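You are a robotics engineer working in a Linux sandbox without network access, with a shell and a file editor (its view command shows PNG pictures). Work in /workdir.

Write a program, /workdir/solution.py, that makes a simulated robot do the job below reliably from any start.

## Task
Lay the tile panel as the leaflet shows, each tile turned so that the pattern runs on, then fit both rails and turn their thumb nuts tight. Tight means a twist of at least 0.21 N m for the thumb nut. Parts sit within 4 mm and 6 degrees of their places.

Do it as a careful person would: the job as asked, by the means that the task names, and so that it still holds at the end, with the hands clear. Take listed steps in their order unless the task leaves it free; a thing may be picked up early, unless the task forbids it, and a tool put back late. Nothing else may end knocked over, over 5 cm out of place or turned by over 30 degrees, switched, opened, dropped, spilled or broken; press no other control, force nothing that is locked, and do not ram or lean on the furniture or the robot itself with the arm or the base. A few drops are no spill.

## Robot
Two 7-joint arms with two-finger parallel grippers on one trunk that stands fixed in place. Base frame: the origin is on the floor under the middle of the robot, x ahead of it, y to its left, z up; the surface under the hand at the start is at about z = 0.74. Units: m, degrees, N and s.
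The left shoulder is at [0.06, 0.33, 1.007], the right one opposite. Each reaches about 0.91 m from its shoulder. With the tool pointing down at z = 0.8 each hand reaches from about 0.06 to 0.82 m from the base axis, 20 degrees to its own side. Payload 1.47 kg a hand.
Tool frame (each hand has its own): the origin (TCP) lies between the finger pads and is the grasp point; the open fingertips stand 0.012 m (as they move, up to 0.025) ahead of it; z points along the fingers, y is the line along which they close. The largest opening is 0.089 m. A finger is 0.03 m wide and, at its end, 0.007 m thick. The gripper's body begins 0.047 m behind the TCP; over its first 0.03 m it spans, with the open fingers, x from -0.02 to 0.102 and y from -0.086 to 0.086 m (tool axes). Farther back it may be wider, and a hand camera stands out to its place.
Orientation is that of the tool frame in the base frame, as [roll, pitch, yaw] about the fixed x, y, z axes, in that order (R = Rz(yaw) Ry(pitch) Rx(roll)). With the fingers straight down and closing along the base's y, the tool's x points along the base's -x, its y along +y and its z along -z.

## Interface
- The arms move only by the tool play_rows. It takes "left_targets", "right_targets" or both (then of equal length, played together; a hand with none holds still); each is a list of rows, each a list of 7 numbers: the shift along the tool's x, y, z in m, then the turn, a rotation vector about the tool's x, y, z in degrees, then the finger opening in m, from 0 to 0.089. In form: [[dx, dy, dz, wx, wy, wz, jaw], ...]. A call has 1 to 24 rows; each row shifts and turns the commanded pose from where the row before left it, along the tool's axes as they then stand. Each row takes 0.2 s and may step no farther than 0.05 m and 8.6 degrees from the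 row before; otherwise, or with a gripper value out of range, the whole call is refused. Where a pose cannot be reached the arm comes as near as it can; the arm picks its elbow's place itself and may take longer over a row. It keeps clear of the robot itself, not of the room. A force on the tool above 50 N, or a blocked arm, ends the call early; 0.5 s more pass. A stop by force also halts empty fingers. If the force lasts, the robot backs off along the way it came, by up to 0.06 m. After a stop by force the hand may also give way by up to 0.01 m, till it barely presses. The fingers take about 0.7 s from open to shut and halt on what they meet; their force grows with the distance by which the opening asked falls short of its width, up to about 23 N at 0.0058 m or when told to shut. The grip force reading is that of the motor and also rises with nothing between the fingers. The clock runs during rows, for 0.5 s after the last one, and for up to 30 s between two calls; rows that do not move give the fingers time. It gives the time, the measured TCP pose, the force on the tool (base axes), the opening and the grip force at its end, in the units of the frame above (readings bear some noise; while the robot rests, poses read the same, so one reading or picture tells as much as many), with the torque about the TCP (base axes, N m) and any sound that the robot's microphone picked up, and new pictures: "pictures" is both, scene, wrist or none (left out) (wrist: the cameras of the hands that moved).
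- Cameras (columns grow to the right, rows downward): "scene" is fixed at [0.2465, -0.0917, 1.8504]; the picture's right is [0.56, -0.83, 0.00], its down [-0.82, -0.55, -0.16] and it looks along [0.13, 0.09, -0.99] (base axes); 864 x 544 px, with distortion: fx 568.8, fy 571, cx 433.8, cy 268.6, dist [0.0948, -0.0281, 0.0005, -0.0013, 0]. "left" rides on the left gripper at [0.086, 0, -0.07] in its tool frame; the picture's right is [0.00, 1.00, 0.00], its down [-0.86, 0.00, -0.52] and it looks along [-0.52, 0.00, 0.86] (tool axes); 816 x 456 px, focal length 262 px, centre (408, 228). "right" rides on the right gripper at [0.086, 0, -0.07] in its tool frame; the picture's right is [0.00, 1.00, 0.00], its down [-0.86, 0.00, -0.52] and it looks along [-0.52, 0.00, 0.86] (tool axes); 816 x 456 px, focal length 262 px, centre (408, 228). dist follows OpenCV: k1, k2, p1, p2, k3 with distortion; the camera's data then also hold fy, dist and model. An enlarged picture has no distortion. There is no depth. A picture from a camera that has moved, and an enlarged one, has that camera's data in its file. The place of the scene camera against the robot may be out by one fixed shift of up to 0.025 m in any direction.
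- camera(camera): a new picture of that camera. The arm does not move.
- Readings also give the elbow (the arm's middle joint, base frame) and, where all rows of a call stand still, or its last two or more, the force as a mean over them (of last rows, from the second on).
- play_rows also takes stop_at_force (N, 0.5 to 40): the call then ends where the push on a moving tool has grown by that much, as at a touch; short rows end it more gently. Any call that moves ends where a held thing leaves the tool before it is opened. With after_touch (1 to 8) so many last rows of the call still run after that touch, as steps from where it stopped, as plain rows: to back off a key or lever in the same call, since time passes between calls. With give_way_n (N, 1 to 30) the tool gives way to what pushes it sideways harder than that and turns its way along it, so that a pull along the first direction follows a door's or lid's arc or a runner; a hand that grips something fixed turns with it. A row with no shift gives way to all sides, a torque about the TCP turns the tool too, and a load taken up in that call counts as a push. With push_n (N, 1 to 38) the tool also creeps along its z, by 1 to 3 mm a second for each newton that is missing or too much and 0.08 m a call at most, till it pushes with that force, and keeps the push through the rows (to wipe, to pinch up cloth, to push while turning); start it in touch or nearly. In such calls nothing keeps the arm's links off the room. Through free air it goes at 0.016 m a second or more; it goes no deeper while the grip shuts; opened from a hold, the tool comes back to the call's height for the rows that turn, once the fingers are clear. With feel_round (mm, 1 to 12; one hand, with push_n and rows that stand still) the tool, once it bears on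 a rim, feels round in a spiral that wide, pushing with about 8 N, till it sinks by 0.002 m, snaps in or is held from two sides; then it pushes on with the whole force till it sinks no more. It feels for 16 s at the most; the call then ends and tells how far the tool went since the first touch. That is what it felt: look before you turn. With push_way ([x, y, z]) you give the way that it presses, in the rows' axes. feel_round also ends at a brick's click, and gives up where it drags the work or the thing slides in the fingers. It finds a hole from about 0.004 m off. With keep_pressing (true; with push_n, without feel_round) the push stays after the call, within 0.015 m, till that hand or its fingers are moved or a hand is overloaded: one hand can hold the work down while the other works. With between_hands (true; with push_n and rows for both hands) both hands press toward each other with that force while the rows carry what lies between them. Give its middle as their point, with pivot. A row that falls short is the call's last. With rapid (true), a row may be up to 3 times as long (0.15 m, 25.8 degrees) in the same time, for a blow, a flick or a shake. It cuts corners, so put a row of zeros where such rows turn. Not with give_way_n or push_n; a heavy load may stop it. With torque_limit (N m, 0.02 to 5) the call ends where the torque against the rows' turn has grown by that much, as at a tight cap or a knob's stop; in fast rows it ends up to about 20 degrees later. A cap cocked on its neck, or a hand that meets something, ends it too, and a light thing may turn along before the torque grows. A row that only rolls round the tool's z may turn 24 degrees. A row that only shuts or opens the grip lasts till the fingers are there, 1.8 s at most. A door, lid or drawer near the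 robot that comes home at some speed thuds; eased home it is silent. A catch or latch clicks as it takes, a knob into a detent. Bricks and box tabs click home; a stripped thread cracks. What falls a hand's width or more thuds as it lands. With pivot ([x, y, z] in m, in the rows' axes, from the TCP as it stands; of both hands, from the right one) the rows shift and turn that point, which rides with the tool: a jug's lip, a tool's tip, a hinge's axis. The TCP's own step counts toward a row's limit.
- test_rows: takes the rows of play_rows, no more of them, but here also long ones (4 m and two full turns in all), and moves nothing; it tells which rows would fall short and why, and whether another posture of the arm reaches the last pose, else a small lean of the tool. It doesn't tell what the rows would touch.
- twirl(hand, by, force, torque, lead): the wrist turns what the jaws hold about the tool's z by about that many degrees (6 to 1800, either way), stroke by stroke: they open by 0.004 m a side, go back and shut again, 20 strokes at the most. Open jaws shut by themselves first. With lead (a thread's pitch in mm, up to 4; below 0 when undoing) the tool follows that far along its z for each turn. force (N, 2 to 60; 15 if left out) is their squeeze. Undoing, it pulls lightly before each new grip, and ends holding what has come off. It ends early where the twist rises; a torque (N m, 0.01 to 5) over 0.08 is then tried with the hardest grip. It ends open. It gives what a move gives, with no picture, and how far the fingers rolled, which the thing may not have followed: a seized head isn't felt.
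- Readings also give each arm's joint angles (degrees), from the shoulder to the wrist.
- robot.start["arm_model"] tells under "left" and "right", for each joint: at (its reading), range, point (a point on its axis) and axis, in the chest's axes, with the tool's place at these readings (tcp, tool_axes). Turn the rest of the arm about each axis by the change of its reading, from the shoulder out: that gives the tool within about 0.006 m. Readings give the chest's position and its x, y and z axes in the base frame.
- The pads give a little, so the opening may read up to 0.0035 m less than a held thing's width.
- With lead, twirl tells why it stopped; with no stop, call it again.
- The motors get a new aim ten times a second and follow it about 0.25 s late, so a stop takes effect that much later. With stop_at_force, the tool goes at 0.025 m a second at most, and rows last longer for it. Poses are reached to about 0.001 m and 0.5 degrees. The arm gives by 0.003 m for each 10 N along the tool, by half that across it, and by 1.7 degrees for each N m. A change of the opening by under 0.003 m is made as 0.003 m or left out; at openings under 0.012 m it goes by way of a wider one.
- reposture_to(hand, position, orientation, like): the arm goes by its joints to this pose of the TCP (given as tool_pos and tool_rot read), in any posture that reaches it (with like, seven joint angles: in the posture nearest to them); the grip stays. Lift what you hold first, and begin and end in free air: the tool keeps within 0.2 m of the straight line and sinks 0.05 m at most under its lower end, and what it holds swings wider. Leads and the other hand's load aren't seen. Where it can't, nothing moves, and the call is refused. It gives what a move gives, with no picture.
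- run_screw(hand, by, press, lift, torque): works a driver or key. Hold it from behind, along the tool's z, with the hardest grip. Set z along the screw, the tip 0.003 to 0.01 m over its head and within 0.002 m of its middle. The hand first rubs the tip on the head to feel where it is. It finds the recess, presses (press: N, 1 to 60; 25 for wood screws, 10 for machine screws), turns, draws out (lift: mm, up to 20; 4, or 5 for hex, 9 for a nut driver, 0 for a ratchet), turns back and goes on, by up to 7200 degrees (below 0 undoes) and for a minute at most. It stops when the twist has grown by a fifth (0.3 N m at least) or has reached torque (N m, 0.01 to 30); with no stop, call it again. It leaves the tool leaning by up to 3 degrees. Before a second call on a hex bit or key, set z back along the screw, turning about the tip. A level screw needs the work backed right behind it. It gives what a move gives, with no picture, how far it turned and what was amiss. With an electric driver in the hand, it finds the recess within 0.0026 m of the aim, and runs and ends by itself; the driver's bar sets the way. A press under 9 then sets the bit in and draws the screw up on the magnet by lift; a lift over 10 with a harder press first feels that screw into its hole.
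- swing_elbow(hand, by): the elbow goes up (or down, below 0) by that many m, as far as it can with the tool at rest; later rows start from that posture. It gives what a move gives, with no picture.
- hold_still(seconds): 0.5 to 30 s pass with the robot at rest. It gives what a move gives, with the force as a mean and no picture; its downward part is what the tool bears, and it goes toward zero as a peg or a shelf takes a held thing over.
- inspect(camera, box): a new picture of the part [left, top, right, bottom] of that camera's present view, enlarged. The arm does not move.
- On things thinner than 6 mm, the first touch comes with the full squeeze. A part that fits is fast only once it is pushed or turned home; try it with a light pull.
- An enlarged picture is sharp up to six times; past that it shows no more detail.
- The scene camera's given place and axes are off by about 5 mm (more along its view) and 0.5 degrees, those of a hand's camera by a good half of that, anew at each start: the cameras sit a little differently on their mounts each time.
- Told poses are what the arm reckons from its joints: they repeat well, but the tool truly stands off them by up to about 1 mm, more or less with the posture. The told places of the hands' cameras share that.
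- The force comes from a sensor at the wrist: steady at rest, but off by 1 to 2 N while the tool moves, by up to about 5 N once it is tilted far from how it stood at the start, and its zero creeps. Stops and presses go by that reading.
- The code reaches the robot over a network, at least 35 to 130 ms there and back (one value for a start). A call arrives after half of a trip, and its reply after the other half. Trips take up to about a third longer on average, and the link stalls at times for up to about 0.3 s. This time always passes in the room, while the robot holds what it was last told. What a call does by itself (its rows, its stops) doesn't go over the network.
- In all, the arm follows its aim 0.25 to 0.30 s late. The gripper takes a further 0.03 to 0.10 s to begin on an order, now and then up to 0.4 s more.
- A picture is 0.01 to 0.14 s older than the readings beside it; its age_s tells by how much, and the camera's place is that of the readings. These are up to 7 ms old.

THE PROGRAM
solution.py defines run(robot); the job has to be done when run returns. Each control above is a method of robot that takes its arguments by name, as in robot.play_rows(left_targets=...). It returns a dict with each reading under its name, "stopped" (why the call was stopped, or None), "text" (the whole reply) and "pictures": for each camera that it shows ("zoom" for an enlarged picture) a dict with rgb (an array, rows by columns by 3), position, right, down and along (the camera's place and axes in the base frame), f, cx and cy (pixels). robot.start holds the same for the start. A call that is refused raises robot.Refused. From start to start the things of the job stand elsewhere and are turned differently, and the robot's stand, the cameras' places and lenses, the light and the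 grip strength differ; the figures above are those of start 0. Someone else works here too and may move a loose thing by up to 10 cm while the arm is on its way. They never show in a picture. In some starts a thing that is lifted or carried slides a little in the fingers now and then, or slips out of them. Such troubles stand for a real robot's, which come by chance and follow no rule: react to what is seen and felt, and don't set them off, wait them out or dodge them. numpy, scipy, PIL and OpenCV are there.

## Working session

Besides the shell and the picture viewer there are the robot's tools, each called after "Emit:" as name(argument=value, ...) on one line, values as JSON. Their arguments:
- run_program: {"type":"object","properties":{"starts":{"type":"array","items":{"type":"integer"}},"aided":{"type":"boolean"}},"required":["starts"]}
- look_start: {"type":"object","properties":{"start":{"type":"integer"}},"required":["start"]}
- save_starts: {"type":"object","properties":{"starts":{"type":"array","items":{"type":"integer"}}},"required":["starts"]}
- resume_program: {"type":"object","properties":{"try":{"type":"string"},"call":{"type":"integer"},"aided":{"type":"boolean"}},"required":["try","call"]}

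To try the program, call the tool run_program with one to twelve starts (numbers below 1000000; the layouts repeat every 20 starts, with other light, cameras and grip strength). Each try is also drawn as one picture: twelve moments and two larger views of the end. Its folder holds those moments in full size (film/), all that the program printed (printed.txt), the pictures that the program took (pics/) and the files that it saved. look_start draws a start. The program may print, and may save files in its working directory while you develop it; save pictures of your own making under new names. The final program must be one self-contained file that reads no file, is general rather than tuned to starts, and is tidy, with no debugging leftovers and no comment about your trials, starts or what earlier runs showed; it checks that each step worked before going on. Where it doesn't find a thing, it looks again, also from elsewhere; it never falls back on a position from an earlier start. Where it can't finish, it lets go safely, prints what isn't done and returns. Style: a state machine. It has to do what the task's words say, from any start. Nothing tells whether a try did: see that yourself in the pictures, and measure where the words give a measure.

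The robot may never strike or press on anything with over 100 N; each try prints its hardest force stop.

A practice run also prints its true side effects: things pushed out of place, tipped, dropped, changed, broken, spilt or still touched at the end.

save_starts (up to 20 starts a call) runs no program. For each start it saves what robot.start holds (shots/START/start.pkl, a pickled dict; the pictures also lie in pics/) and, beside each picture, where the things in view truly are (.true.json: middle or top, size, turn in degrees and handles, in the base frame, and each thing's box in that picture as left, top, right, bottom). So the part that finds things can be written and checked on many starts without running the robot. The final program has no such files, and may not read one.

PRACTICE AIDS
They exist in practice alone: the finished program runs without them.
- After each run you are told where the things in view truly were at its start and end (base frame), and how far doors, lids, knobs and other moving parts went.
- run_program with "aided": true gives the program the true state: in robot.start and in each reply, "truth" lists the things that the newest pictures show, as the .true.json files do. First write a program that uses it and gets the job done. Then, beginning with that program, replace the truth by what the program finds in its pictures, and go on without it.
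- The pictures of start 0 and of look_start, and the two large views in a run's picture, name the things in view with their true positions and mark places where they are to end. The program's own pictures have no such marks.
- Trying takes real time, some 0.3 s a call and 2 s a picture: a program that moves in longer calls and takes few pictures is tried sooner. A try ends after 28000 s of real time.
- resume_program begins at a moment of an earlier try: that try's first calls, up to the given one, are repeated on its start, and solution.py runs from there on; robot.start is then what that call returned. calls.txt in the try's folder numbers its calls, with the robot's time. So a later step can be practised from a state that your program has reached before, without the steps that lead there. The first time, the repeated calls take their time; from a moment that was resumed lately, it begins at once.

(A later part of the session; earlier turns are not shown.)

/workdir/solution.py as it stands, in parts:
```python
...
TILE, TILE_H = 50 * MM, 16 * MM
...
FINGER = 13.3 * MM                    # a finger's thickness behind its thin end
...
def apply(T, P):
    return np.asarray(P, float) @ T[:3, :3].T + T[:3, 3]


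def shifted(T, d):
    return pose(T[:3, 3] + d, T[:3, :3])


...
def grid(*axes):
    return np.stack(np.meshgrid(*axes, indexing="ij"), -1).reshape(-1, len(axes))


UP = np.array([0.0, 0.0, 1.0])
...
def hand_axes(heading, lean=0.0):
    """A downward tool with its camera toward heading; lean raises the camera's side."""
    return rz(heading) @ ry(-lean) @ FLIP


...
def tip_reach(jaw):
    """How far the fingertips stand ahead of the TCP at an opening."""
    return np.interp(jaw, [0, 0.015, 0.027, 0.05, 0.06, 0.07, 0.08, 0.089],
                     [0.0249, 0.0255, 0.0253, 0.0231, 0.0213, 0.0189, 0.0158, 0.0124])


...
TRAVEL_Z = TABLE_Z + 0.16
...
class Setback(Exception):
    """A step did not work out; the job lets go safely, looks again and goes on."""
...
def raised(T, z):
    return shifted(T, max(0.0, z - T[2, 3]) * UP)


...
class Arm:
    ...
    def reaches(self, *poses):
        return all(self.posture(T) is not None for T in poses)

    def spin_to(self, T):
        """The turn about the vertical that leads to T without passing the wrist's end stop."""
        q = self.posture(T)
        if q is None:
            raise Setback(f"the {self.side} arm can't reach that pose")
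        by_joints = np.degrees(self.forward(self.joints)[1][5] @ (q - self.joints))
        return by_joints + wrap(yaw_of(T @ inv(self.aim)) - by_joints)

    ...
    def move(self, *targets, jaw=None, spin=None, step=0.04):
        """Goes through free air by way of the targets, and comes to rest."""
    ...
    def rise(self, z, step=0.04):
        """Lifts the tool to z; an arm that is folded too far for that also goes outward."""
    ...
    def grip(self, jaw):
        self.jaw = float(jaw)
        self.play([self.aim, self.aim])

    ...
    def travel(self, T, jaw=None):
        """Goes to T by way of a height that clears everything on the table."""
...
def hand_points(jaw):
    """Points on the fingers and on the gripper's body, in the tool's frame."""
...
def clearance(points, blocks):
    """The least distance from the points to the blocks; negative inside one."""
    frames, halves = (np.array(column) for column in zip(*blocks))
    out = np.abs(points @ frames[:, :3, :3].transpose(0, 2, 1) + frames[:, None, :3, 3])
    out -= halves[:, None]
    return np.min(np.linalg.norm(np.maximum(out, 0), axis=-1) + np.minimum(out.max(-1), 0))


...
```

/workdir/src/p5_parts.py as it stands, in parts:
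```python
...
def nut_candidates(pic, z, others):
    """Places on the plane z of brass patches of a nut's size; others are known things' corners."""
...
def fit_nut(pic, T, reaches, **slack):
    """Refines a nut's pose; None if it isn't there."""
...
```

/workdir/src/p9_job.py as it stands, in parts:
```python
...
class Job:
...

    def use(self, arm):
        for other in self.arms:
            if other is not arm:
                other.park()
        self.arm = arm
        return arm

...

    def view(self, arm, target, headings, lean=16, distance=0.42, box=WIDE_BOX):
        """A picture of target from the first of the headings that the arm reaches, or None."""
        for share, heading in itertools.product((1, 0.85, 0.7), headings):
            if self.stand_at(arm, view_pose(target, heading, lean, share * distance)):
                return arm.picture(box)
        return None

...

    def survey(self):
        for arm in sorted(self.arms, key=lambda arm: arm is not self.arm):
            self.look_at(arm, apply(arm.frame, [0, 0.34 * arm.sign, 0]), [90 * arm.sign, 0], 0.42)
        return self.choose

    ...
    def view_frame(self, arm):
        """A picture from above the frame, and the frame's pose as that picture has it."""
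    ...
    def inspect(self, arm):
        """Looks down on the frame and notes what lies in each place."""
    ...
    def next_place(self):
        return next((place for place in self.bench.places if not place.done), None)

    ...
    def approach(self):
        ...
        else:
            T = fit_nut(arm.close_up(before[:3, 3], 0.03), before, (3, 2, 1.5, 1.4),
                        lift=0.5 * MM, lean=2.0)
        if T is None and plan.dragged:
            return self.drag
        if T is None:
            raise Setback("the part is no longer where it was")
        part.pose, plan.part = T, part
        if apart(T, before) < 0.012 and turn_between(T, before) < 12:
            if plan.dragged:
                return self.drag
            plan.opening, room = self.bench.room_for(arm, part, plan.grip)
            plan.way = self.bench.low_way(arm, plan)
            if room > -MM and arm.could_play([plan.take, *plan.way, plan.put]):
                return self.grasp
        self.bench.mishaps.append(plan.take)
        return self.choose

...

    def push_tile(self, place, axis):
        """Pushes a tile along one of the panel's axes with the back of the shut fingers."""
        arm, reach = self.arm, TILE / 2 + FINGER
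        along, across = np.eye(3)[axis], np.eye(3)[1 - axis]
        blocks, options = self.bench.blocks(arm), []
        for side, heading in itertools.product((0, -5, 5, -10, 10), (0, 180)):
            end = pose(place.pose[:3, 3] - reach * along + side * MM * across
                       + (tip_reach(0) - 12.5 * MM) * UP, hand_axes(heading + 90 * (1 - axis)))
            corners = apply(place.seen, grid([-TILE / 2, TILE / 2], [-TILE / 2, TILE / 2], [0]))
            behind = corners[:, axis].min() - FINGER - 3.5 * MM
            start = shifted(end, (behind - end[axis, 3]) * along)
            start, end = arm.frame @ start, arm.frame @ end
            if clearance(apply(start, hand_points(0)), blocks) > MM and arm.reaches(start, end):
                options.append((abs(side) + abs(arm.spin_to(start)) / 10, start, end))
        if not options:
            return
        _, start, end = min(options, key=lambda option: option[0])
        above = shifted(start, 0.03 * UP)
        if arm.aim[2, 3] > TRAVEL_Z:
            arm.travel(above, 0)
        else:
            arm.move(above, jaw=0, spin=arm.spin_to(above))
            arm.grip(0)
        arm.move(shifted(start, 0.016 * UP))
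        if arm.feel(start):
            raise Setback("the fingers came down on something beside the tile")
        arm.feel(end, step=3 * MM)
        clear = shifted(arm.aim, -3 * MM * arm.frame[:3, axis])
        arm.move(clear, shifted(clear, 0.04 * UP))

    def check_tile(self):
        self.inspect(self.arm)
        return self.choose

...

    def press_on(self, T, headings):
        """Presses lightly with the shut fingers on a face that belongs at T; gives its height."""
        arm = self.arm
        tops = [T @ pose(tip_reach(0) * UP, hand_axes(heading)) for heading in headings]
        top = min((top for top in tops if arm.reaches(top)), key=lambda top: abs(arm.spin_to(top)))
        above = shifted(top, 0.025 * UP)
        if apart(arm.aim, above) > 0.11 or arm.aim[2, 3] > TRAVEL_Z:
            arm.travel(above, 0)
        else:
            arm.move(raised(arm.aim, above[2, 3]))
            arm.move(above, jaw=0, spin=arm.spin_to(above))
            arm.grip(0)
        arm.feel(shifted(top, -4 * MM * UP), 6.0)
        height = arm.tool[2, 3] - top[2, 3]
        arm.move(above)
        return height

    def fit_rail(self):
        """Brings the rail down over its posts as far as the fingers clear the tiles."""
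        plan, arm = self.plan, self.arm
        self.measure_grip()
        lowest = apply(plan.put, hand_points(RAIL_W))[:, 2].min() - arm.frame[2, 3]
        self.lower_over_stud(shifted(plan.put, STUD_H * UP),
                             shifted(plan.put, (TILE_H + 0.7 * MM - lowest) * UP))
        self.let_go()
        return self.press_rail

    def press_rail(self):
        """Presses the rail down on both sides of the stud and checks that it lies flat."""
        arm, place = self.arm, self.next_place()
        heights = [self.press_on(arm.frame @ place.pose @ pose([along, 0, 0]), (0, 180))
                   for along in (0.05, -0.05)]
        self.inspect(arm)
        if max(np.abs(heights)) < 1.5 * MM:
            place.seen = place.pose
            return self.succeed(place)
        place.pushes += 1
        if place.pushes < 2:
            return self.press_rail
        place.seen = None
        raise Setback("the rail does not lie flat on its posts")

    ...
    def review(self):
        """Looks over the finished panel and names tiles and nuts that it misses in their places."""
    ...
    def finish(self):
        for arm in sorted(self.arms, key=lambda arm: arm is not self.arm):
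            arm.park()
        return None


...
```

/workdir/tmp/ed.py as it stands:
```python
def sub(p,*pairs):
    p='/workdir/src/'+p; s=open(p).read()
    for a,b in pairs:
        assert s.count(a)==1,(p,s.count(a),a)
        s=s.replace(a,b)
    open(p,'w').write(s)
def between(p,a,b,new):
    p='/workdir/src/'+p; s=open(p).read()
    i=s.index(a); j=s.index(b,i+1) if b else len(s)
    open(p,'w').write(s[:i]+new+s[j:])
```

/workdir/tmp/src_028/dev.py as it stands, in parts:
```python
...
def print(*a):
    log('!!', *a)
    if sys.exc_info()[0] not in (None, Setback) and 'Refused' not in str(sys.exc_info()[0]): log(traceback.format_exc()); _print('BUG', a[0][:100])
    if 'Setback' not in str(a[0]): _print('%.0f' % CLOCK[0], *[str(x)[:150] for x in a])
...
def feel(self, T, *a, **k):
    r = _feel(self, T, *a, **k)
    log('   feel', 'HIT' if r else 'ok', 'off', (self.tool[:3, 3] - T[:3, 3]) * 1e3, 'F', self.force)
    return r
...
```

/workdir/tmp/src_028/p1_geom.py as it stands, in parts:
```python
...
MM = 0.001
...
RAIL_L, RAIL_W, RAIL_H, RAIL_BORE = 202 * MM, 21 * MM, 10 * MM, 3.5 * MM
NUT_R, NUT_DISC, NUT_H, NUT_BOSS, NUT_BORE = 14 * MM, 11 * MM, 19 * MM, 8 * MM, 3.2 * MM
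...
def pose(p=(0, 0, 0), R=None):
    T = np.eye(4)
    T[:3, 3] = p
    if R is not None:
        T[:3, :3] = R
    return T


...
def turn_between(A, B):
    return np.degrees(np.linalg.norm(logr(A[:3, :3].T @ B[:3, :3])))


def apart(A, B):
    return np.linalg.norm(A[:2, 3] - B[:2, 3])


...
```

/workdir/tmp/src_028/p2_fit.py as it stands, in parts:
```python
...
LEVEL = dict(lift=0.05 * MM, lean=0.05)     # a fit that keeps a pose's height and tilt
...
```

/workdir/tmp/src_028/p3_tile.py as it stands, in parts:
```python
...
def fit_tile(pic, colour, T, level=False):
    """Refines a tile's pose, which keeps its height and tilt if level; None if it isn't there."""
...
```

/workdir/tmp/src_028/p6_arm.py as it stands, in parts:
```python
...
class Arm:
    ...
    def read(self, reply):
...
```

```bash
cd /workdir && cat src/p7_room.py src/p8_plan.py; cat tmp/c31.py tmp/ends.py tmp/ed.py
```

```text
# ---------------------------------------------------------------- places and free room

@dataclass(eq=False)
class Part:
    """A loose part: a tile of some colour, a rail or a nut."""
    kind: str
    pose: np.ndarray
    examined: bool = False            # a nut's pose is known only after a close look

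    @property
    def fallen(self):
        return self.kind == "nut" and tilt_of(self.pose) > 20

    @property
    def leaning(self):
        return self.kind != "nut" and tilt_of(self.pose) > 4

    def perched(self, frame):
        """Whether this is a tile that stands higher than the board alone would hold it."""
        top = corners_of(self.kind, self.pose)[:, 2].max()
        return self.kind in COLOURS and top > frame[2, 3] - PLATE_H + TILE_H + 8 * MM


@dataclass(eq=False)
class Place:
    """Where a part belongs, in the panel's frame, and where one was last seen there."""
    name: str
    kind: str
    pose: np.ndarray
    gaps: tuple = ()                  # the axes along which a tile can be laid short and pushed
    seen: np.ndarray = None
    done: bool = False
    tries: int = 0
    pushes: int = 0

    def holds_part(self, distance, turn):
        return (self.seen is not None and apart(self.pose, self.seen) < distance
                and abs(wrap(yaw_of(self.seen) - yaw_of(self.pose))) < turn)


SIZES = {**{c: (TILE, TILE, TILE_H) for c in COLOURS}, "rail": (RAIL_L, RAIL_W, RAIL_H),
         "nut": (NUT_FLATS, NUT_FLATS, NUT_H)}


def panel_places():
    """The leaflet's steps in their order: the rows from far to near, the rails, the nuts."""
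    places, at = [], FIELD - TILE / 2 - 0.3 * MM - (TILE + 0.35 * MM) * np.arange(4)
    for row, col in itertools.product(range(4), repeat=2):
        rim = np.array([row in (0, 3), col in (0, 3)])
        colour = COLOURS[2 - rim.sum()]
        x, y = np.sign([at[row], at[col]]) * (rim if colour == "blue" else 1)
        yaw = np.degrees(np.arctan2(y, x)) - (0 if colour == "blue" else 45)
        gaps = [axis for axis, (own, other) in enumerate([(row, col), (col, row)])
                if own < 3 or other == 3]
        places.append(Place(f"the {colour} tile in row {row + 1}, column {col + 1}", colour,
                            pose([at[row], at[col], TILE_H], rz(yaw)), tuple(gaps)))
    for kind, z in (("rail", RAIL_H), ("nut", RAIL_H + NUT_H)):
        places.append(Place(f"the right {kind}", kind, pose([0, -POST_LINE, z])))
        places.append(Place(f"the near {kind}", kind, pose([-POST_LINE, 0, z], rz(90))))
    return places


def block(T, low, high):
    """An obstacle: the box from low to high in the frame T."""
    low, high = np.array(low, float), np.array(high, float)
    return inv(T @ pose((low + high) / 2)), np.abs(high - low) / 2


def corners_of(kind, T):
    x, y, z = SIZES[kind]
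    return apply(T, grid([-x / 2, x / 2], [-y / 2, y / 2], [-z, 0]))


def part_block(kind, T):
    x, y, z = SIZES[kind]
    return block(T, (-x / 2, -y / 2, -z), (x / 2, y / 2, 0))


def fixed_blocks(frame, leaflet):
    """The table, the board, the frame with its cleats and posts, and the leaflet."""
    x, y = BOARD_HALF
    r, cleat = 3 * MM, PLATE + 11 * MM
    boxes = [((-2, -2, -1), (2, 2, -PLATE_H - BOARD_H)), ((-x, -y, -0.1), (x, y, -PLATE_H)),
             ((-PLATE, -PLATE, -0.1), (PLATE, PLATE, 0)),
             ((-PLATE, -PLATE, -0.1), (-FIELD, -FIELD, BAR_H))]
    pairs = [((FIELD, -PLATE, -0.1), (PLATE, PLATE, BAR_H)),
             ((-POST_LINE - r, -r, -0.1), (-POST_LINE + r, r, STUD_H)),
             ((-POST_LINE - r, PIN_AT - r, -0.1), (-POST_LINE + r, PIN_AT + r, PIN_H))]
    pairs += [((-cleat, k * 0.083, -0.1), (cleat, k * 0.121, -2 * MM)) for k in (-1, 1)]
    boxes += pairs + [[(b, a, z) for a, b, z in box] for box in pairs]
    return [block(frame, *box) for box in boxes] + leaflet_blocks(leaflet)


def leaflet_blocks(leaflet):
    w, h = LEAFLET_HALF
    low, high = (0, -w - 0.01, -0.16), (h * np.sqrt(2) + 0.01, w + 0.01, 0.008)
    return [] if leaflet is None else [block(leaflet @ pose(R=ry(-45)), low, high)]


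def hand_points(jaw):
    """Points on the fingers and on the gripper's body, in the tool's frame."""
    across, tip = np.linspace(-0.015, 0.015, 9), tip_reach(jaw)
    half = np.vstack([
        grid(across, jaw / 2 + np.array([0, 3.5, 7]) * MM, tip - np.array([0, 4]) * MM),
        grid(across, jaw / 2 + np.array([0, 0.5, 1]) * FINGER, tip - np.array([8, 13, 18]) * MM),
        grid(across[::2], jaw / 2 + np.array([0, 17]) * MM, tip - np.array([25, 32, 40]) * MM),
        grid([-0.02, 0, 0.02], [jaw / 2 + 0.025], [tip - 0.045]),
        grid([-0.02, 0.02], np.linspace(0, jaw / 2 + 0.042, 5), [-0.047, -0.077]),
        grid([0.06, 0.08, 0.102], [0, 0.025, 0.05], [-0.047, -0.077]),
        grid([-0.045, 0.045], [0, 0.025, 0.05], [-0.077, -0.12, -0.16, -0.2, -0.25])])
    return np.vstack([half, half * [1, -1, 1]])


def part_points(kind):
    x, y, z = SIZES[kind]
    if kind == "nut":
        return np.vstack(NUT_RIMS)
    return grid(np.linspace(-x / 2, x / 2, int(x / 0.008)), np.linspace(-y / 2, y / 2, 5), [-z, 0])


def clearance(points, blocks):
    """The least distance from the points to the blocks; negative inside one."""
    frames, halves = (np.array(column) for column in zip(*blocks))
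    out = np.abs(points @ frames[:, :3, :3].transpose(0, 2, 1) + frames[:, None, :3, 3])
    out -= halves[:, None]
    return np.min(np.linalg.norm(np.maximum(out, 0), axis=-1) + np.minimum(out.max(-1), 0))


def top_grip(kind, turn, depth, pitch=0):
    """The tool's pose in a part's frame, with the fingertips depth below its top face."""
    return backed(pose(-depth * UP, hand_axes(turn, pitch)), tip_reach(SIZES[kind][1]))


# ---------------------------------------------------------------- what is known, and what to take

GAP = 19 * MM                         # room for a finger beside a tile that is being laid
GRIPS = {"tile": (range(0, 360, 90), (12, 10, 7, 5.5)),       # turns, and depths in mm
         "rail": ((0, 180), (4.5,)),
         "nut": (range(0, 360, 30), (9, 7, 5.5))}


@dataclass(eq=False)
class Plan:
    """How a part is taken and where it goes: to its place, or else to a spot aside."""
    arm: Arm
    part: Part
    grip: np.ndarray                  # the tool's pose in the part's frame
    opening: float
    goal: np.ndarray                  # the part's pose at the end of the carry
    cost: float
    place: Place = None
    gap: int = None
    way: list = None                  # the tool's poses during the carry

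    @property
    def dragged(self):
        return self.opening == 0

    @property
    def take(self):
        return self.part.pose @ self.grip

    @property
    def put(self):
        return self.goal @ self.grip

    @property
    def hover(self):
        return raised(backed(self.take, 0.045), TABLE_Z + 0.085)


class Bench:
    """The parts and places as they were last seen."""

    def __init__(self):
        self.places, self.loose, self.leaflet = panel_places(), [], None
        self.mishaps = []             # tool poses at which a grip went wrong
        self.dismissed = []           # poses at which a close look showed no nut

    def placed(self, arm, kinds=SIZES):
        """The kind and pose of the parts that have been brought to their places."""
        return [(p.kind, arm.frame @ p.seen) for p in self.places
                if p.seen is not None and p.kind in kinds]

    def blocks(self, arm, without=None):
        things = [(p.kind, p.pose) for p in self.loose if p is not without] + self.placed(arm)
        return fixed_blocks(arm.frame, self.leaflet) + [part_block(*thing) for thing in things]

    def in_the_way(self, arm):
        """The loose parts that reach into the frame, and tiles that lie on other things."""
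        def reaches_in(part):
            x, y, z = apply(inv(arm.frame) @ part.pose, part_points(part.kind)).T
            return np.any((np.minimum(x, y) > -PLATE - 0.016) & (np.maximum(x, y) < FIELD + 5 * MM)
                          & (z > MM))

        return [p for p in self.loose if reaches_in(p) or p.perched(arm.frame)]

    def update(self, arm, pic, kinds, found):
        """Puts the parts found in a picture in the stead of those that it ought to show."""
        def in_view(part):
            return pic.shows(corners_of(part.kind, part.pose)[1::2]).all()

        def same(part, kind, T, distance, turn=180):
            p = pic.on_plane(pic.project(part.pose[:3, 3]), T[2, 3])
            return (part.kind == kind and np.linalg.norm(p - T[:3, 3]) < distance and abs(
                wrap(yaw_of(part.pose) - yaw_of(T), 360 if kind in COLOURS else 180)) <= turn)

        def gone(part):
            covered = any(p.perched(arm.frame) and apart(p.pose, part.pose) < 0.07
                          and p.pose[2, 3] > part.pose[2, 3] for p in found)
            return (any(same(p, part.kind, part.pose, 0.025) for p in found)
                    or in_view(part) and apart(part.pose, pic.camera) < 0.3 and not covered)

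        found = [p for p in found if not any(same(p, *q, 0.01, 15) for q in self.placed(arm))]
        found = [p for p in found
                 if in_view(p) or not any(same(p, q.kind, q.pose, 0.025) for q in self.loose)]
        self.loose = [q for q in self.loose if q.kind not in kinds or not gone(q)] + found

    def guesses(self, pic, kinds):
        return [(p.kind, p.pose) for p in self.loose
                if p.kind in kinds and pic.shows(p.pose[None, :3, 3]).all()]

    def see_tiles(self, arm, pic):
        """Notes the loose tiles; laid ones look like further tiles where the pattern runs on."""
        laid = self.placed(arm, COLOURS)
        blocks = [part_block(*tile) for tile in laid]

        def loose(colour, T):
            middle, sun = apply(T, [[0, 0, -TILE_H / 2], [-TILE / 2, -TILE / 2, 0]])
            sun = pic.on_plane(pic.project(sun), arm.frame[2, 3] + TILE_H)
            if colour == "orange" and self.places[5].done and apart(pose(sun), arm.frame) < 5 * MM:
                return False
            return not laid or clearance(middle[None], blocks) > 4 * MM

        wanted = {p.kind for p in self.places[:16] if p.seen is None}
        tiles = find_tiles(pic, arm.frame, wanted, self.guesses(pic, wanted),
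                           [corners_of(*tile) for tile in laid])
        self.update(arm, pic, COLOURS, [Part(*tile) for tile in tiles if loose(*tile)])

    def nut_resting(self, arm, pic, p):
        """An upright nut on the line of sight through p, on whatever is known to lie there."""
        blocks = fixed_blocks(arm.frame, None)[:3] + [part_block(*q) for q in self.placed(arm)]
        for z in arm.frame[2, 3] + np.arange(-24.5, 20) * MM:
            middle = pic.on_plane(pic.project(p), z + NUT_H / 2)
            if clearance(middle[None] - NUT_H / 2 * UP, blocks) > 0:
                break
        return pose(middle + NUT_H / 2 * UP)

    def see_all(self, arm, pic, everywhere=False):
        """Notes all loose parts; with everywhere, nuts are also sought on top of other things."""
        self.see_tiles(arm, pic)
        bar, whole, corner = [FIELD, PLATE], [-PLATE, PLATE], [-PLATE, -FIELD]
        others = [apply(arm.frame, grid(x, y, [-PLATE_H, BAR_H]))
                  for x, y in ((bar, whole), (whole, bar), (corner, corner))]
        fitted = [T for _, T in self.placed(arm, ["rail"])]
        others += [corners_of("rail", T) for T in fitted]
        rails = find_rails(pic, arm.frame, [T for _, T in self.guesses(pic, ["rail"])],
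                           fitted, others)
        self.update(arm, pic, ["rail"], [Part("rail", T) for T in rails])
        others += [corners_of(p.kind, p.pose) for p in self.loose if p.kind != "nut"]
        if not self.places[17].done:
            others += [corners_of(*tile) for tile in self.placed(arm, COLOURS)]
        others = [] if everywhere else others
        others += [corners_of(*nut) for nut in self.placed(arm, ["nut"])]
        nuts = []
        for p in nut_candidates(pic, arm.frame[2, 3] - PLATE_H + NUT_H / 2, others):
            T = self.nut_resting(arm, pic, p)
            if all(apart(T, U) > 0.012 for U in self.dismissed):
                nuts.append(Part("nut", T))
        self.update(arm, pic, ["nut"], nuts)

    def room_for(self, arm, part, grip):
        """The opening that leaves the hand most room at a grip, and that room."""
        width, blocks, T = SIZES[part.kind][1], self.blocks(arm, part), part.pose @ grip
        shut = clearance(apply(T, hand_points(width)), blocks)
        rooms = [(min(shut, side - MM, clearance(apply(T, hand_points(width + 2 * side)), blocks)),
                  side) for side in (8 * MM, 5.5 * MM, 3.5 * MM)]
        room, side = max(rooms, key=lambda r: (min(r[0], 3.5 * MM), r[1]))
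        return width + 2 * side, room

    def top_grips(self, arm, part, pitches=(0, 12, -12, 24, -24)):
        """Grips from above as (grip, opening, cost), each as deep as there is room for."""
        turns, depths = GRIPS["tile" if part.kind in COLOURS else part.kind]
        _, width, height = SIZES[part.kind]
        for turn, pitch in itertools.product(turns, pitches):
            options = []
            for depth in depths:
                grip = top_grip(part.kind, turn, depth * MM, pitch)
                if apply(grip, hand_points(width))[:, 2].min() < 2 * MM - height:
                    continue
                opening, room = self.room_for(arm, part, grip)
                cost = (depths[0] - depth + abs(pitch)) / 2 + max(0, 3 - room / MM) ** 2
                if room > -MM:
                    options.append((grip, opening, cost))
                if room > 3 * MM:
                    break
            if options:
                yield min(options, key=lambda option: option[-1])

    def strain(self, arm, T):
        """A cost for a tool pose that is far out, close to the trunk or has failed before."""
        out = np.linalg.norm(T[:2, 3] - arm.points[0][:2])
        nose = apply(T, [0.1, 0, -0.07])[0]
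        failed = sum(apart(T, U) < 0.02 and turn_between(T, U) < 40 for U in self.mishaps)
        return 10 * out + 100 * max(0, out - 0.62) + 100 * max(0, 0.22 - nose) + 5 * failed

    def low_way(self, arm, plan):
        """Tool poses from over a part's bed to over its goal, just clear of everything."""
        points = apply(inv(plan.grip), part_points(plan.part.kind))
        points = np.vstack([points, hand_points(SIZES[plan.part.kind][1])])
        blocks = self.blocks(arm, plan.part)
        least = TABLE_Z + (0.022 if plan.part.kind == "nut" else 0.044)
        way, heights = [plan.take] + path(plan.take, plan.put, arm.spin_to(plan.put), 0.024), []
        for T in way:
            T = shifted(T, (least - apply(T, points)[:, 2].min()) * UP)
            while clearance(apply(T, points), blocks) < 9 * MM and T[2, 3] < TABLE_Z + 0.3:
                T = shifted(T, 3 * MM * UP)
            heights.append(T[2, 3])
        rows = np.arange(len(way))
        fall = 0.012 * np.maximum(np.abs(rows[:, None] - rows) - 1, 0)
        return [pose([*T[:2, 3], z], T[:3, :3]) for T, z in zip(way, (heights - fall).max(1))]

    def plans_to_fit(self, arm, part, place):
        """Ways to take a part and bring it straight to its place."""
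        pitches = (0, 12, -12, 24) if part.kind in COLOURS else (0,)
        for grip, opening, cost in self.top_grips(arm, part, pitches):
            if part.kind in COLOURS:
                gap = int(abs((place.pose @ grip)[1, 1]) > 0.7)
                goals = [shifted(place.pose, -GAP * np.eye(3)[gap])] if gap in place.gaps else []
            else:
                gap, goals = None, [place.pose @ pose(R=rz(k)) for k in (0, 180)]
            for goal in goals:
                plan = Plan(arm, part, grip, opening, arm.frame @ goal, cost, place, gap)
                plan.cost += self.strain(arm, plan.take) + 1.5 * self.strain(arm, plan.put)
                yield plan

    def free_spot(self, arm, part, out=0.2):
        """A flat spot on the arm's side of the board with room for a part and the fingers."""
        near = apply(arm.frame, [-0.03, out * arm.sign, 0])
        half = np.array(SIZES[part.kind][:2]) / 2 if part.kind == "rail" else np.full(2, 0.03)
        spots = grid(np.arange(-0.12, 0.121, 0.02), np.arange(-0.38, 0.381, 0.02), [-PLATE_H])
        spots = apply(arm.frame, spots[np.all(np.abs(spots[:, :2]) + half + 0.01 < BOARD_HALF, 1)])
        patch = grid(*[np.linspace(-h, h, 1 + int(h / 0.008)) for h in half], [0])
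        blocks = self.blocks(arm, part)[2:]
        rooms = np.array([clearance(p + patch + 2 * MM * UP, blocks) for p in spots])
        costs = np.linalg.norm((spots - near)[:, :2], axis=1) - 30 * np.minimum(rooms, 0.03)
        if part.leaning or part.perched(arm.frame):     # it may hide what it rests on
            costs += 0.3 * (np.linalg.norm((spots - part.pose[:3, 3])[:, :2], axis=1) < 0.11)
        return spots[np.argmin(costs)]

    def plans_to_set_aside(self, arm, part):
        """Ways to put a part flat on the board, where it can be taken as it is needed."""
        spot = self.free_spot(arm, part) + SIZES[part.kind][2] * UP
        for grip, opening, cost in self.top_grips(arm, part):
            for yaw in (0, 180) if part.kind == "rail" else (0, 90, 180, 270):
                plan = Plan(arm, part, grip, opening, pose(spot, rz(yaw)), cost)
                plan.cost += self.strain(arm, plan.take) + self.strain(arm, plan.put)
                yield plan

    def side_grips(self, arm, part):
        """Grips on a fallen nut's flats as (way, back, grip, cost).

        The tool leans by back toward the nut's axis; way is 1 if its camera is on that side.
        """
        blocks, hand = self.blocks(arm, part), hand_points(NUT_FLATS + 0.01)
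        middle, axis = apply(part.pose, [0, 0, -NUT_DISC / 2]), part.pose[:3, 2]
        bearings = [np.degrees(np.arctan2(axis[1], axis[0]))]
        leans = [(1, back) for back in range(-10, 26, 5)]
        leans += [(-1, back) for back in range(-10, 56, 5)]
        for bearing, (way, back) in itertools.product(
                range(0, 360, 60) if tilt_of(part.pose) > 170 else bearings, leans):
            R = hand_axes(bearing + 90 * (1 - way), -way * back)
            if not arm.reaches(backed(pose(middle, R), 0.02)):
                continue
            for reach, shift in itertools.product((9, 7, 5, 3, 0.5), (0, 4, -4, 8, -8)):
                take = pose(middle + R @ [shift * MM, 0, reach * MM - tip_reach(NUT_FLATS)], R)
                if clearance(apply(take, hand), blocks) > 0.7 * MM:
                    yield way, back, inv(part.pose) @ take, (9 - reach) ** 2 / 5 + 0.4 * abs(shift)

    def plans_to_stand_up(self, arm, part):
        """Ways to take a fallen nut and put it down upright, or at least nearer to that."""
        spot, blocks = self.free_spot(arm, part, 0.28), self.blocks(arm, part)
        hand = hand_points(NUT_FLATS + 0.01)
        for way, back, grip, cost in self.side_grips(arm, part):
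            for over in range(55 if way > 0 else 25, -11, -5):
                left = tilt_of(part.pose) - back - over
                goal = pose(R=hand_axes(0, way * over)) @ inv(grip)
                points = apply(goal, part_points("nut"))
                goal = shifted(goal, -np.r_[points.mean(0)[:2], points[:, 2].min()])
                if left >= 0 and apply(goal @ grip, hand)[:, 2].min() > MM:
                    break
            cost += np.interp(left, [8, 22, 28, 108, 118, 180], [0, 7, 20, 40, 70, 90])
            for heading in (0, 90 * arm.sign, -90 * arm.sign):
                plan = Plan(arm, part, grip, NUT_FLATS + 0.012, pose(spot, rz(heading)) @ goal,
                            cost + (abs(back) + abs(over)) / 15)
                plan.cost += self.strain(arm, plan.take) + self.strain(arm, plan.put)
                if clearance(apply(plan.put, hand), blocks) > 0:
                    yield plan

    def grip_cost(self, arm, part, T):
        """The cost of the best grip on a part if it lay at T."""
        bench, moved = copy.copy(self), Part(part.kind, T)
        bench.loose = [moved if p is part else p for p in self.loose]
        grips = bench.side_grips(arm, moved) if part.fallen else bench.top_grips(arm, moved, (0,))
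        return min((grip[-1] for grip in grips), default=50)

    def plans_to_drag(self, arm, part):
        """Ways to slide a hemmed-in part, pressed from above, to where the fingers have room."""
        blocks, now = self.blocks(arm, part), self.grip_cost(arm, part, part.pose)
        points = apply(part.pose, part_points(part.kind)) + 1.5 * MM * UP
        least = min(0, clearance(points, blocks)) - 0.5 * MM
        top = np.append(points.mean(0)[:2], points[:, 2].max() + tip_reach(0))
        for length, bearing in grid([0.012, 0.024, 0.04], np.arange(0, 360, 30)) if now > 3 else ():
            shift = length * (arm.frame[:3, :3] @ rz(bearing))[:, 0]
            goal = shifted(part.pose, shift)
            here, there = (apply(inv(arm.frame), T[:3, 3]) for T in (part.pose, goal))
            if there[0] < min(here[0], -0.13) - MM or any(
                    clearance(points + share * shift, blocks) < least for share in (0.3, 0.6, 1)):
                continue
            cost = self.grip_cost(arm, part, goal)
            for heading in range(0, 360, 90) if cost < now - 3 else ():
                take = pose(top, hand_axes(yaw_of(part.pose) + heading))
                if clearance(apply(take, hand_points(0)), blocks) > -MM:
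                    yield Plan(arm, part, inv(part.pose) @ take, 0, goal,
                               30 + cost + 200 * length + self.strain(arm, take))


def best_plan(plans):
    """The cheapest plan that its arm can reach; an elbow folded nearly shut costs extra."""
    best = None
    for plan in sorted(plans, key=lambda plan: plan.cost):
        if best is not None and plan.cost >= best.cost:
            break
        postures = [plan.arm.posture(T) for T in (
            plan.take, raised(plan.hover, TRAVEL_Z), plan.put, raised(plan.put, TRAVEL_Z))]
        if all(q is not None for q in postures):
            plan.cost += max(0, np.degrees(max(q[3] for q in postures)) - 172)
            best = plan if best is None or plan.cost < best.cost else best
    return best
exec(open('/workdir/tmp/f.py').read())
for s in (11,12,13,15,18,109,110):
    M,get=run_pics('028_start%d'%s); m=M[-1]; pic=get(m['n']); F=m['frame']
    F,ag,_=fit_pose([pic],lambda eye:BAR_EDGES,F,np.array([4,2.5,1.5,1])*MM,lift=.3*MM,lean=.05)
    print(s,[apply(inv(F),p)[:2]*1e3 for p in nut_candidates(pic,F[2,3]+RAIL_H+NUT_H,[])])
    print('    ',[fit_nut(pic,F@pl.pose,(3,2,1.5,1.4),**LEVEL) is not None for pl in panel_places()[18:]])
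exec(open('/workdir/tmp/f.py').read())
ims=[]
for d in sorted(glob.glob('/workdir/runs/%s*'%sys.argv[1]),key=lambda d:int(d.split('start')[1])):
    im=cv2.imread(sorted(glob.glob(d+'/film/*.png'))[-1])[...,::-1].astype(np.float32)
    r,g,b=np.moveaxis(im+4,-1,0)
    m=cv2.blur(np.float32((b>1.2*r)&(g>1.1*r)),(61,61))*cv2.blur(np.float32((r>1.4*g)&(b<.6*g)),(61,61))*cv2.blur(np.float32((b>150)&(r>150)),(61,61))
    y,x=np.unravel_index(m.argmax(),m.shape)
    c=cv2.getRectSubPix(im,(150,150),(float(x),float(y))); c=np.uint8(np.clip(cv2.resize(c,(330,330),interpolation=cv2.INTER_CUBIC),0,255)).copy()
    cv2.putText(c,d.split('start')[1],(5,22),0,0.8,(255,255,0),2); ims.append(c)
mosaic(ims,'tmp/a.png',4,1)
def sub(p,*pairs):
    p='/workdir/src/'+p; s=open(p).read()
    for a,b in pairs:
        assert s.count(a)==1,(p,s.count(a),a)
        s=s.replace(a,b)
    open(p,'w').write(s)
def between(p,a,b,new):
    p='/workdir/src/'+p; s=open(p).read()
    i=s.index(a); j=s.index(b,i+1) if b else len(s)
    open(p,'w').write(s[:i]+new+s[j:])
```

```bash
cd /workdir && cat > tmp/e7.py <<'EOF'
exec(open('/workdir/tmp/ed.py').read())
between('p9_job.py', "    def review(self):", "    def finish(self):", '''    def review(self):
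        """Looks over the finished panel and names tiles and nuts that it misses in their places."""
        pic, frame = self.view_frame(self.arm)
        nuts = list(nut_candidates(pic, frame[2, 3] + RAIL_H + NUT_H, []))
        for place in (place for place in self.bench.places if place.kind != "rail"):
            T = frame @ place.pose
            if place.kind == "nut":
                seen = [pose(p, T[:3, :3]) for p in nuts]
                seen.append(fit_nut(pic, T, (3, 2, 1.5, 1.4), **LEVEL))
            else:
                seen = [fit_tile(pic, place.kind, T, level=True)]
            if not any(U is not None and apart(U, T) < 4 * MM and turn_between(U, T) < 6
                       for U in seen):
                print(f"Not confirmed by the last look: {place.name}.")
        return self.finish

''')
EOF
python tmp/e7.py; cat ev.sh lg.sh; ls runs | tail -30; grep -n "reach" runs/028_start15/printed.txt | head
```

```text
#!/bin/sh
# events only
grep -E "DROP|!!|aside|drag |search|SOUND|FORCED|twist |Error" /workdir/runs/$1/log.txt | grep -v -E "forced drop|#[0-9]+ set_aside" | sed -e 's/; the commanded pose.*//' -e 's/ grip (.*cost/ c/' -e 's/Setback in //' | cut -c1-${2:-140}
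#!/bin/sh
# compact log
grep -v -E "#[0-9]+ (grasp|carry|measure_grip|push_tile|check_tile|lay_tile|adjust_tile)|feel ok" /workdir/runs/$1/log.txt | cut -c1-${2:-170}
023_start81
023_start82
023_start83
023_start84
023_start85
023_start86
023_start87
024_start82
025_start81
026_start81
027_start10
027_start11
027_start12
027_start13
027_start14
027_start15
027_start16
027_start17
027_start18
027_start19
027_start8
027_start9
028_start108
028_start109
028_start11
028_start110
028_start12
028_start13
028_start15
028_start18
```

```bash
cd /workdir && cat src/dev.py tmp/h.py tmp/f.py; cat runs/028_start15/printed.txt | head -30; grep -n -B6 -A6 "reach that" runs/028_start15/log.txt | cut -c1-220 | head -80
```

```text
# ================================================================ development hooks
import sys, pickle, time, traceback, functools
np.set_printoptions(precision=1, suppress=True, linewidth=170)
LOG = open('log.txt', 'w')
_print = print
CLOCK = [0.0]
def log(*a):
    LOG.write('%6.1f ' % CLOCK[0] + ' '.join(str(x) for x in a) + '\n'); LOG.flush()
def print(*a):
    log('!!', *a)
    if sys.exc_info()[0] not in (None, Setback) and 'Refused' not in str(sys.exc_info()[0]): log(traceback.format_exc()); _print('BUG', a[0][:100])
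    if 'Setback' not in str(a[0]): _print('%.0f' % CLOCK[0], *[str(x)[:150] for x in a])
def fmt(T):
    return 'None' if T is None else '(%.1f %.1f %.1f y%.1f t%.1f)' % (*(T[:3, 3] * 1e3), yaw_of(T), tilt_of(T))
def fmt6(D):
    return '(%.2f %.2f %.2f | %.2f %.2f %.2f)' % (*(D[:3, 3] * 1e3), *np.degrees(logr(D[:3, :3])))
TRUTH = [None]; META = []
class Spy:
    def __init__(s, robot): s.r = robot; s.n = 0
    def __getattr__(s, name):
        v = getattr(s.r, name)
        if name in ('start', 'Refused') or not callable(v): return v
        def call(**k):
            s.n += 1
            r = v(**k)
            CLOCK[0] = r.get('time', CLOCK[0])
            if r.get('truth'): TRUTH[0] = r['truth']
            if r.get('stopped') and 'as much as was asked' not in r['stopped']: log('   #%d stopped:' % s.n, r['stopped'][:160])
            t = r.get('text', '')
            for line in t.split('\n'):
                if any(w in line.lower() for w in ('sound', 'heard', 'thud', 'click', 'crack')) and not line.lower().strip().endswith('none'): log('   #%d SOUND' % s.n, line[:200])
            if name in ('twirl',) or 'push_n' in k: log('   #%d' % s.n, name, {a: b for a, b in k.items() if 'targets' not in a}, ' / '.join(l for l in t.split('\n') if not l.startswith(('time', 'stopped', 'chest', 'left_', 'right_')))[:300], [r.get(a + '_tool_pos') for a in ('left', 'right') if k.get('hand') == a or a + '_targets' in k])
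            return r
        return call
def _state(name):
    f = getattr(Job, name)
    @functools.wraps(f)
    def g(self, *a):
        if name != 'choose': log('#%d' % self.robot.n, name, self.arm.side)
        r = f(self, *a)
        h = HOOKS.get(name)
        if h: h(self, *a)
        return r
    setattr(Job, name, g)
def truth_near(T, h=0.016):
    c = [t for t in TRUTH[0] or [] if 'centre' in t]
    if not c: return ''
    m = apply(T, [0, 0, -h / 2])
    t = min(c, key=lambda t: np.linalg.norm(np.array(t['centre']) - m))
    return 'truth-est %s' % np.round((np.array(t['centre']) - m) * 1e3, 1)
def h_cal(j):
    for a in j.arms:
        if a.frame is not None: log('  frame', a.side, fmt(a.frame), 'mount', fmt6(pose(a.mount[:3, 3] - CAMERA_MOUNT[:3, 3], a.mount[:3, :3] @ CAMERA_MOUNT[:3, :3].T)), a.gain)
    log('  leaflet', fmt(j.bench.leaflet))
def h_survey(j):
    log('  loose', ' '.join('%s%s' % (p.kind[:3], tuple(int(v) for v in p.pose[:2, 3] * 1e3)) for p in j.bench.loose))
def h_choose(j):
    p = j.plan
    if p: log('plan', p.arm.side, p.part.kind, fmt(p.part.pose), '->', p.place.name if p.place else ('drag ' if p.dragged else 'aside ') + fmt(p.goal), 'grip', fmt(p.grip @ pose(R=FLIP)), 'open %.0f cost %.1f' % (p.opening * 1e3, p.cost), 'gap', p.gap)
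def h_approach(j):
    log('  seen', fmt(j.plan.part.pose), truth_near(j.plan.part.pose, SIZES[j.plan.part.kind][2]), 'open %.0f' % (j.plan.opening * 1e3)); j.g0 = j.plan.grip
def h_grip(j):
    log('  in hand', fmt6(inv(j.plan.grip) @ j.g0 if 0 else pose(inv(j.plan.grip)[:3, 3] - inv(j.g0)[:3, 3], inv(j.plan.grip)[:3, :3] @ j.g0[:3, :3])), 'w %.1f' % (j.arm.width * 1e3), truth_near(j.arm.tool @ inv(j.plan.grip), SIZES[j.plan.part.kind][2]))
def h_inspect(j, arm):
    log('  panel', ' '.join(('%d:%.1f,%.1f,%.1f' % (i, *((p.seen - p.pose)[:2, 3] * 1e3), wrap(yaw_of(p.seen) - yaw_of(p.pose), 180)) if p.seen is not None else '%d:None' % i) for i, p in enumerate(j.bench.places) if p.tries and (not p.done or i == 15 or i % 4 == 3 and not j.bench.places[i + 1].tries or p.kind == 'rail' or j.bench.places[15].tries and not j.bench.places[15].done)), 'loose', len(j.bench.loose))
HOOKS = dict(calibrate=h_cal, survey=h_survey, search=h_survey, choose=h_choose, approach=h_approach, measure_grip=h_grip, inspect=h_inspect)
for _n in [n for n, f in vars(Job).items() if callable(f) and not n.startswith('_') and n not in ('run', 'use', 'view', 'stand_at', 'view_frame', 'look_again', 'look_at', 'let_go', 'next_place', 'plan_for', 'succeed', 'lower_over_stud', 'press_on') and not isinstance(f, staticmethod)]: _state(_n)
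_feel = Arm.feel
def feel(self, T, *a, **k):
    r = _feel(self, T, *a, **k)
    log('   feel', 'HIT' if r else 'ok', 'off', (self.tool[:3, 3] - T[:3, 3]) * 1e3, 'F', self.force)
    return r
Arm.feel = feel
_tw = Job.nut_twist
def nut_twist(self):
    arm = self.arm; _play = arm.play; seen = []
    def play(*a, **k):
        r = _play(*a, **k); seen.append(round(float(arm.twist), 2)); return r
    arm.play = play
    t = _tw(self)
    log('   twist', t, seen)
    if EXTRA and self.next_place() is self.bench.places[19]:
        seen.clear()
        for k in range(40): arm.play([arm.aim @ pose(R=rz(2))])
        log('   extra', seen)
    del arm.play
    return t
Job.nut_twist = nut_twist
EXTRA = False
_picture = Arm.picture
def picture(self, box=None):
    p = _picture(self, box)
    META.append(dict(n=self.robot.n, tool=p.tool, mount=p.mount, jaw=p.jaw, gain=self.gain, frame=self.frame, side=self.side, truth=TRUTH[0], f=p.f, c=p.centre))
    pickle.dump(META, open('meta.pkl', 'wb'))
    return p
Arm.picture = picture
RESUME = None
DROP = {}
UNDO = 0
RNG = [None]; DROPPED = {}
_carry = Job.carry
@functools.wraps(_carry)
def carry(self):
    plan, arm = self.plan, self.arm
    kind = 'tile' if plan.part.kind in COLOURS else plan.part.kind
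    key = self.next_place().name
    if RNG[0].random() < DROP.get(kind, 0) and DROPPED.get(key, 0) < 2 and len(plan.way) > 3:
        DROPPED[key] = DROPPED.get(key, 0) + 1
        k = max(2, int(len(plan.way) * RNG[0].uniform(0.3, 1.0)))
        arm.move(plan.way[0], step=0.012); arm.play(plan.way[1:k])
        log('DROP', plan.part.kind, 'at', fmt(inv(arm.frame) @ arm.tool @ inv(plan.grip)))
        arm.jaw = arm.width + 0.006; arm.play((plan.way[k:] + plan.way[-1:] * 2)[:2]); arm.jaw = 0
        arm.play([shifted(arm.aim, 0.01 * UP)], ) if 0 else None
        arm.jaw = arm.width; self.held = None
        raise Setback('forced drop')
    return _carry(self)
Job.carry = carry
_check = Job.check_nut
@functools.wraps(_check)
def check_nut(self):
    global NUT_TIGHT
    place = self.next_place()
    if place.tries == 1 and place.pushes == 0 and RNG[0].random() < UNDO:
        log('FORCED UNDO'); place.pushes = 2; keep, NUT_TIGHT = NUT_TIGHT, 9
        try: return _check(self)
        finally: NUT_TIGHT = keep
    return _check(self)
Job.check_nut = check_nut
MAXSET = 12
_rec = Job.recover
def recover(self):
    if self.setbacks > MAXSET: return None
    return _rec(self)
Job.recover = recover
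_choose = Job.choose
def choose(self):
    b = self.bench
    STATES[self.robot.n] = pickle.dumps(dict(arms=[(a.frame, a.mount, a.gain, a.jaw, a.parked, a.aim) for a in self.arms], arm=self.arms.index(self.arm), places=[vars(p) for p in b.places], loose=[vars(p) for p in b.loose], leaflet=b.leaflet, start=START[0]))
    pickle.dump(STATES, open('states.pkl', 'wb'))
    return _choose(self)
Job.choose = choose
STATES = {}; START = [None]
def make_job(robot):
    spy = Spy(robot); RNG[0] = np.random.default_rng(int(np.asarray(robot.start['pictures']['scene']['rgb']).sum()) if robot.start.get('pictures', {}).get('scene') else 1)
    if RESUME:
        s = pickle.loads(pickle.load(open('/workdir/runs/%s/states.pkl' % RESUME[0], 'rb'))[RESUME[1]])
        spy.start = {**s['start'], **{k: v for k, v in robot.start.items() if k != 'pictures' and v is not None}}
        spy.n = RESUME[1]
    START[0] = {k: spy.start[k] for k in spy.start if k not in ('pictures', 'truth', 'text')}
    START[0]['pictures'] = {k: dict(f=v['f'], cx=v['cx'], cy=v['cy'], rgb=np.zeros((456, 816, 0))) for k, v in spy.start['pictures'].items()}
    j = Job(spy)
    if RESUME:
        for a, v in zip(j.arms, s['arms']): a.frame, a.mount, a.gain, a.jaw, a.parked, a.aim = v
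        j.arm = j.arms[s['arm']]; j.bench.leaflet = s['leaflet']
        for p, v in zip(j.bench.places, s['places']): vars(p).update({k: x for k, x in v.items() if k in ('seen', 'done', 'tries', 'pushes')})
        j.bench.loose = [Part(**v) for v in s['loose']]
        j.calibrate = j.choose
    return j
def run(robot):
    t0 = time.time()
    try:
        j = make_job(robot); j.run()
    except Exception:
        print(traceback.format_exc()[-140:]); log(traceback.format_exc())
    log('real %.0f cpu %.0f' % (time.time() - t0, time.process_time()))
exec(open('/workdir/tmp/st.py').read())
import sys, time
src=open('/workdir/tmp/lib.py').read(); exec(src[src.index('def draw'):])
exec(open('/workdir/tmp/h.py').read())
import json
def fpics(run):
    fs=sorted(glob.glob('/workdir/runs/%s/pics/*.png'%run),key=lambda f:int(f.split('/')[-1].split('_')[0]))
    return [f for f in fs if not f.split('/')[-1].startswith('000_')]
def fpic(f,gain=1.0,jaw=JAW_OPEN):
    d=json.load(open(f[:-3]+'json')); rgb=cv2.imread(f)[...,::-1]
    U,_,V=np.linalg.svd(np.array([d['right'],d['down'],d['along']]).T); C=pose(d['position'],U@V)
    p=Picture(dict(rgb=rgb,f=d['f'],cx=d['cx'],cy=d['cy']),C@inv(CAMERA_MOUNT),CAMERA_MOUNT,jaw,gain); p.raw=rgb; p.name=f.split('/')[-1]
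    return p
1528 The panel is laid and fastened.
23- 151.1    feel ok off [-0.2 -0.3 -0.8] F [-0.2  0.2 -0.4]
24- 152.7 #107 check_tile left
25- 152.7 #107 inspect left
26- 158.5   panel 0:-0.0,-1.4,-0.6 loose 19
27- 158.5 #111 adjust_tile left
28- 158.5 #111 push_tile left
29: 158.5 !! Setback in adjust_tile: the left arm can't reach that pose
30- 158.5 #111 recover left
31- 161.6 #112 inspect left
32- 163.5   panel 0:-0.1,-1.4,-0.6 loose 19
33- 163.5 #115 adjust_tile left
34- 163.5 #115 push_tile left
35: 163.5 !! Setback in adjust_tile: the left arm can't reach that pose
36- 163.5 #115 recover left
37- 166.7 #116 inspect left
38- 168.6   panel 0:-0.0,-1.4,-0.6 loose 19
39- 168.6 #119 adjust_tile left
40- 168.6 #119 push_tile left
41: 168.6 !! Setback in adjust_tile: the left arm can't reach that pose
42- 168.6 #119 recover left
43- 171.5 #120 inspect left
44- 173.4   panel 0:0.0,-1.4,-0.6 loose 19
45- 173.4 #123 adjust_tile left
46- 173.4 plan right blue (455.5 -373.0 767.5 y-164.7 t0.0) -> the blue tile in row 1, column 2 grip (0.0 0.0 11.1 y90.0 t0.0) open 66 cost 15.0 gap 0
47- 173.4 #123 approach left
```

```bash
cd /workdir && cat > tmp/e8.py <<'EOF'
exec(open('/workdir/tmp/ed.py').read())
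sub('p9_job.py',
('''    def use(self, arm):
''','''    def arms_in_turn(self):
        return sorted(self.arms, key=lambda arm: arm is not self.arm)

    def use(self, arm):
'''),
('''    def view(self, arm, target,''','''    def point_over(self, ways, height):
        """Brings shut fingers to a height over the start of the easiest way; gives its poses.

        A way is a cost followed by tool poses in the panel's frame.
        """
        for arm in self.arms_in_turn():
            options = [(cost, [arm.frame @ T for T in poses]) for cost, *poses in ways]
            options = [(cost + abs(arm.spin_to(poses[0])) / 10, poses) for cost, poses in options
                       if arm.reaches(*poses, raised(poses[0], min(arm.aim[2, 3], TRAVEL_Z)))]
            if options:
                break
        else:
            raise Setback("neither hand gets there")
        poses = min(options, key=lambda option: option[0])[1]
        above = shifted(poses[0], height * UP)
        self.use(arm)
        if apart(arm.aim, above) > 0.11 or arm.aim[2, 3] > TRAVEL_Z:
            arm.travel(above, 0)
        else:
            arm.rise(above[2, 3])
            arm.move(above, jaw=0, spin=arm.spin_to(above))
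            arm.grip(0)
        return poses

    def view(self, arm, target,'''),
('''    def survey(self):
        for arm in sorted(self.arms, key=lambda arm: arm is not self.arm):''','''    def survey(self):
        for arm in self.arms_in_turn():'''),
('''    def finish(self):
        for arm in sorted(self.arms, key=lambda arm: arm is not self.arm):''','''    def finish(self):
        for arm in self.arms_in_turn():'''),
('''        if apart(T, before) < 0.012 and turn_between(T, before) < 12:
            if plan.dragged:
                return self.drag
''','''        stayed = apart(T, before) < 0.012 and turn_between(T, before) < 12
        if stayed and plan.dragged and abs(T[2, 3] - before[2, 3]) < 4 * MM:
            return self.drag
        if stayed and not plan.dragged:
'''),
('''        arm, place = self.arm, self.next_place()
        heights = [self.press_on(arm.frame @ place.pose @ pose([along, 0, 0]), (0, 180))
                   for along in (0.05, -0.05)]
        self.inspect(arm)
''','''        place = self.next_place()
        heights = [self.press_on(place.pose @ pose([x, 0, 0]), (0, 180)) for x in (0.05, -0.05)]
        self.inspect(self.arm)
'''),
('''        arm, place = self.arm, self.next_place()
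        seated = arm.frame @ place.pose
        height = self.press_on(seated, range(0, 360, 30))
''','''        place = self.next_place()
        height = self.press_on(place.pose, range(0, 360, 30))
        arm, seated = self.arm, self.arm.frame @ place.pose
'''),
)
between('p9_job.py', "    def push_tile(self", "    def check_tile", '''    def push_tile(self, place, axis):
        """Pushes a tile along one of the panel's axes with the back of the shut fingers."""
        along, across = np.eye(3)[axis], np.eye(3)[1 - axis]
        corners = apply(place.seen, grid([-TILE / 2, TILE / 2], [-TILE / 2, TILE / 2], [0]))
        behind = corners[:, axis].min() - FINGER - 3.5 * MM
        blocks, ways = self.bench.blocks(self.arm), []
        for side, heading in itertools.product((0, -5, 5, -10, 10), (0, 180)):
            end = pose(place.pose[:3, 3] - (TILE / 2 + FINGER) * along + side * MM * across
                       + (tip_reach(0) - 12.5 * MM) * UP, hand_axes(heading + 90 * (1 - axis)))
            start = shifted(end, (behind - end[axis, 3]) * along)
            if clearance(apply(self.arm.frame @ start, hand_points(0)), blocks) > MM:
                ways.append((abs(side), start, end))
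        start, end = self.point_over(ways, 0.03)
        arm = self.arm
        arm.move(shifted(start, 0.016 * UP))
        if arm.feel(start):
            raise Setback("the fingers came down on something beside the tile")
        arm.feel(end, step=3 * MM)
        clear = shifted(arm.aim, -3 * MM * arm.frame[:3, axis])
        arm.move(clear, shifted(clear, 0.04 * UP))

''')
between('p9_job.py', "    def press_on(self", "    def fit_rail", '''    def press_on(self, T, headings):
        """Presses lightly on a face that belongs at T in the panel; gives how much higher it is."""
        top, = self.point_over([(0, T @ pose(tip_reach(0) * UP, hand_axes(heading)))
                                for heading in headings], 0.025)
        self.arm.feel(shifted(top, -4 * MM * UP), 6.0)
        height = self.arm.tool[2, 3] - top[2, 3]
        self.arm.move(shifted(top, 0.025 * UP))
        return height

''')
sub('dev.py', ("'lower_over_stud', 'press_on')", "'lower_over_stud', 'press_on', 'point_over', 'arms_in_turn')"))
EOF
python tmp/e8.py && ./build.sh final && awk 'length>100{print FILENAME": "FNR}' solution.py; python -m pyflakes solution.py 2>&1 | head; grep -l "push_tile" runs/02*/log.txt | wc -l
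# how often did push_tile find no option in earlier logs (push_tile not followed by a feel)?
for f in runs/02*/log.txt; do awk -v f=$f '/push_tile/{p=NR; next} p&&NR==p+1&&!/feel|stopped|reach that/{print f": "$0}' $f; done | cut -c1-150 | head -20
```

```text
2133 solution.py
python3.13: No module named pyflakes
32
runs/022_start61/log.txt:  330.7 #213 check_tile left
runs/022_start61/log.txt:  333.7 #216 check_tile left
runs/022_start61/log.txt:  336.8 #219 check_tile left
runs/022_start62/log.txt:  337.2 #228 check_tile right
runs/022_start62/log.txt:  339.9 #231 check_tile right
runs/022_start62/log.txt:  342.6 #234 check_tile right
runs/023_start83/log.txt:  295.2 #202 check_tile left
runs/023_start83/log.txt:  298.3 #205 check_tile left
runs/023_start83/log.txt:  301.3 #208 check_tile left
runs/023_start85/log.txt:  273.4 #183 check_tile right
runs/023_start85/log.txt:  277.0 #186 check_tile right
runs/023_start85/log.txt:  280.9 #189 check_tile right
```

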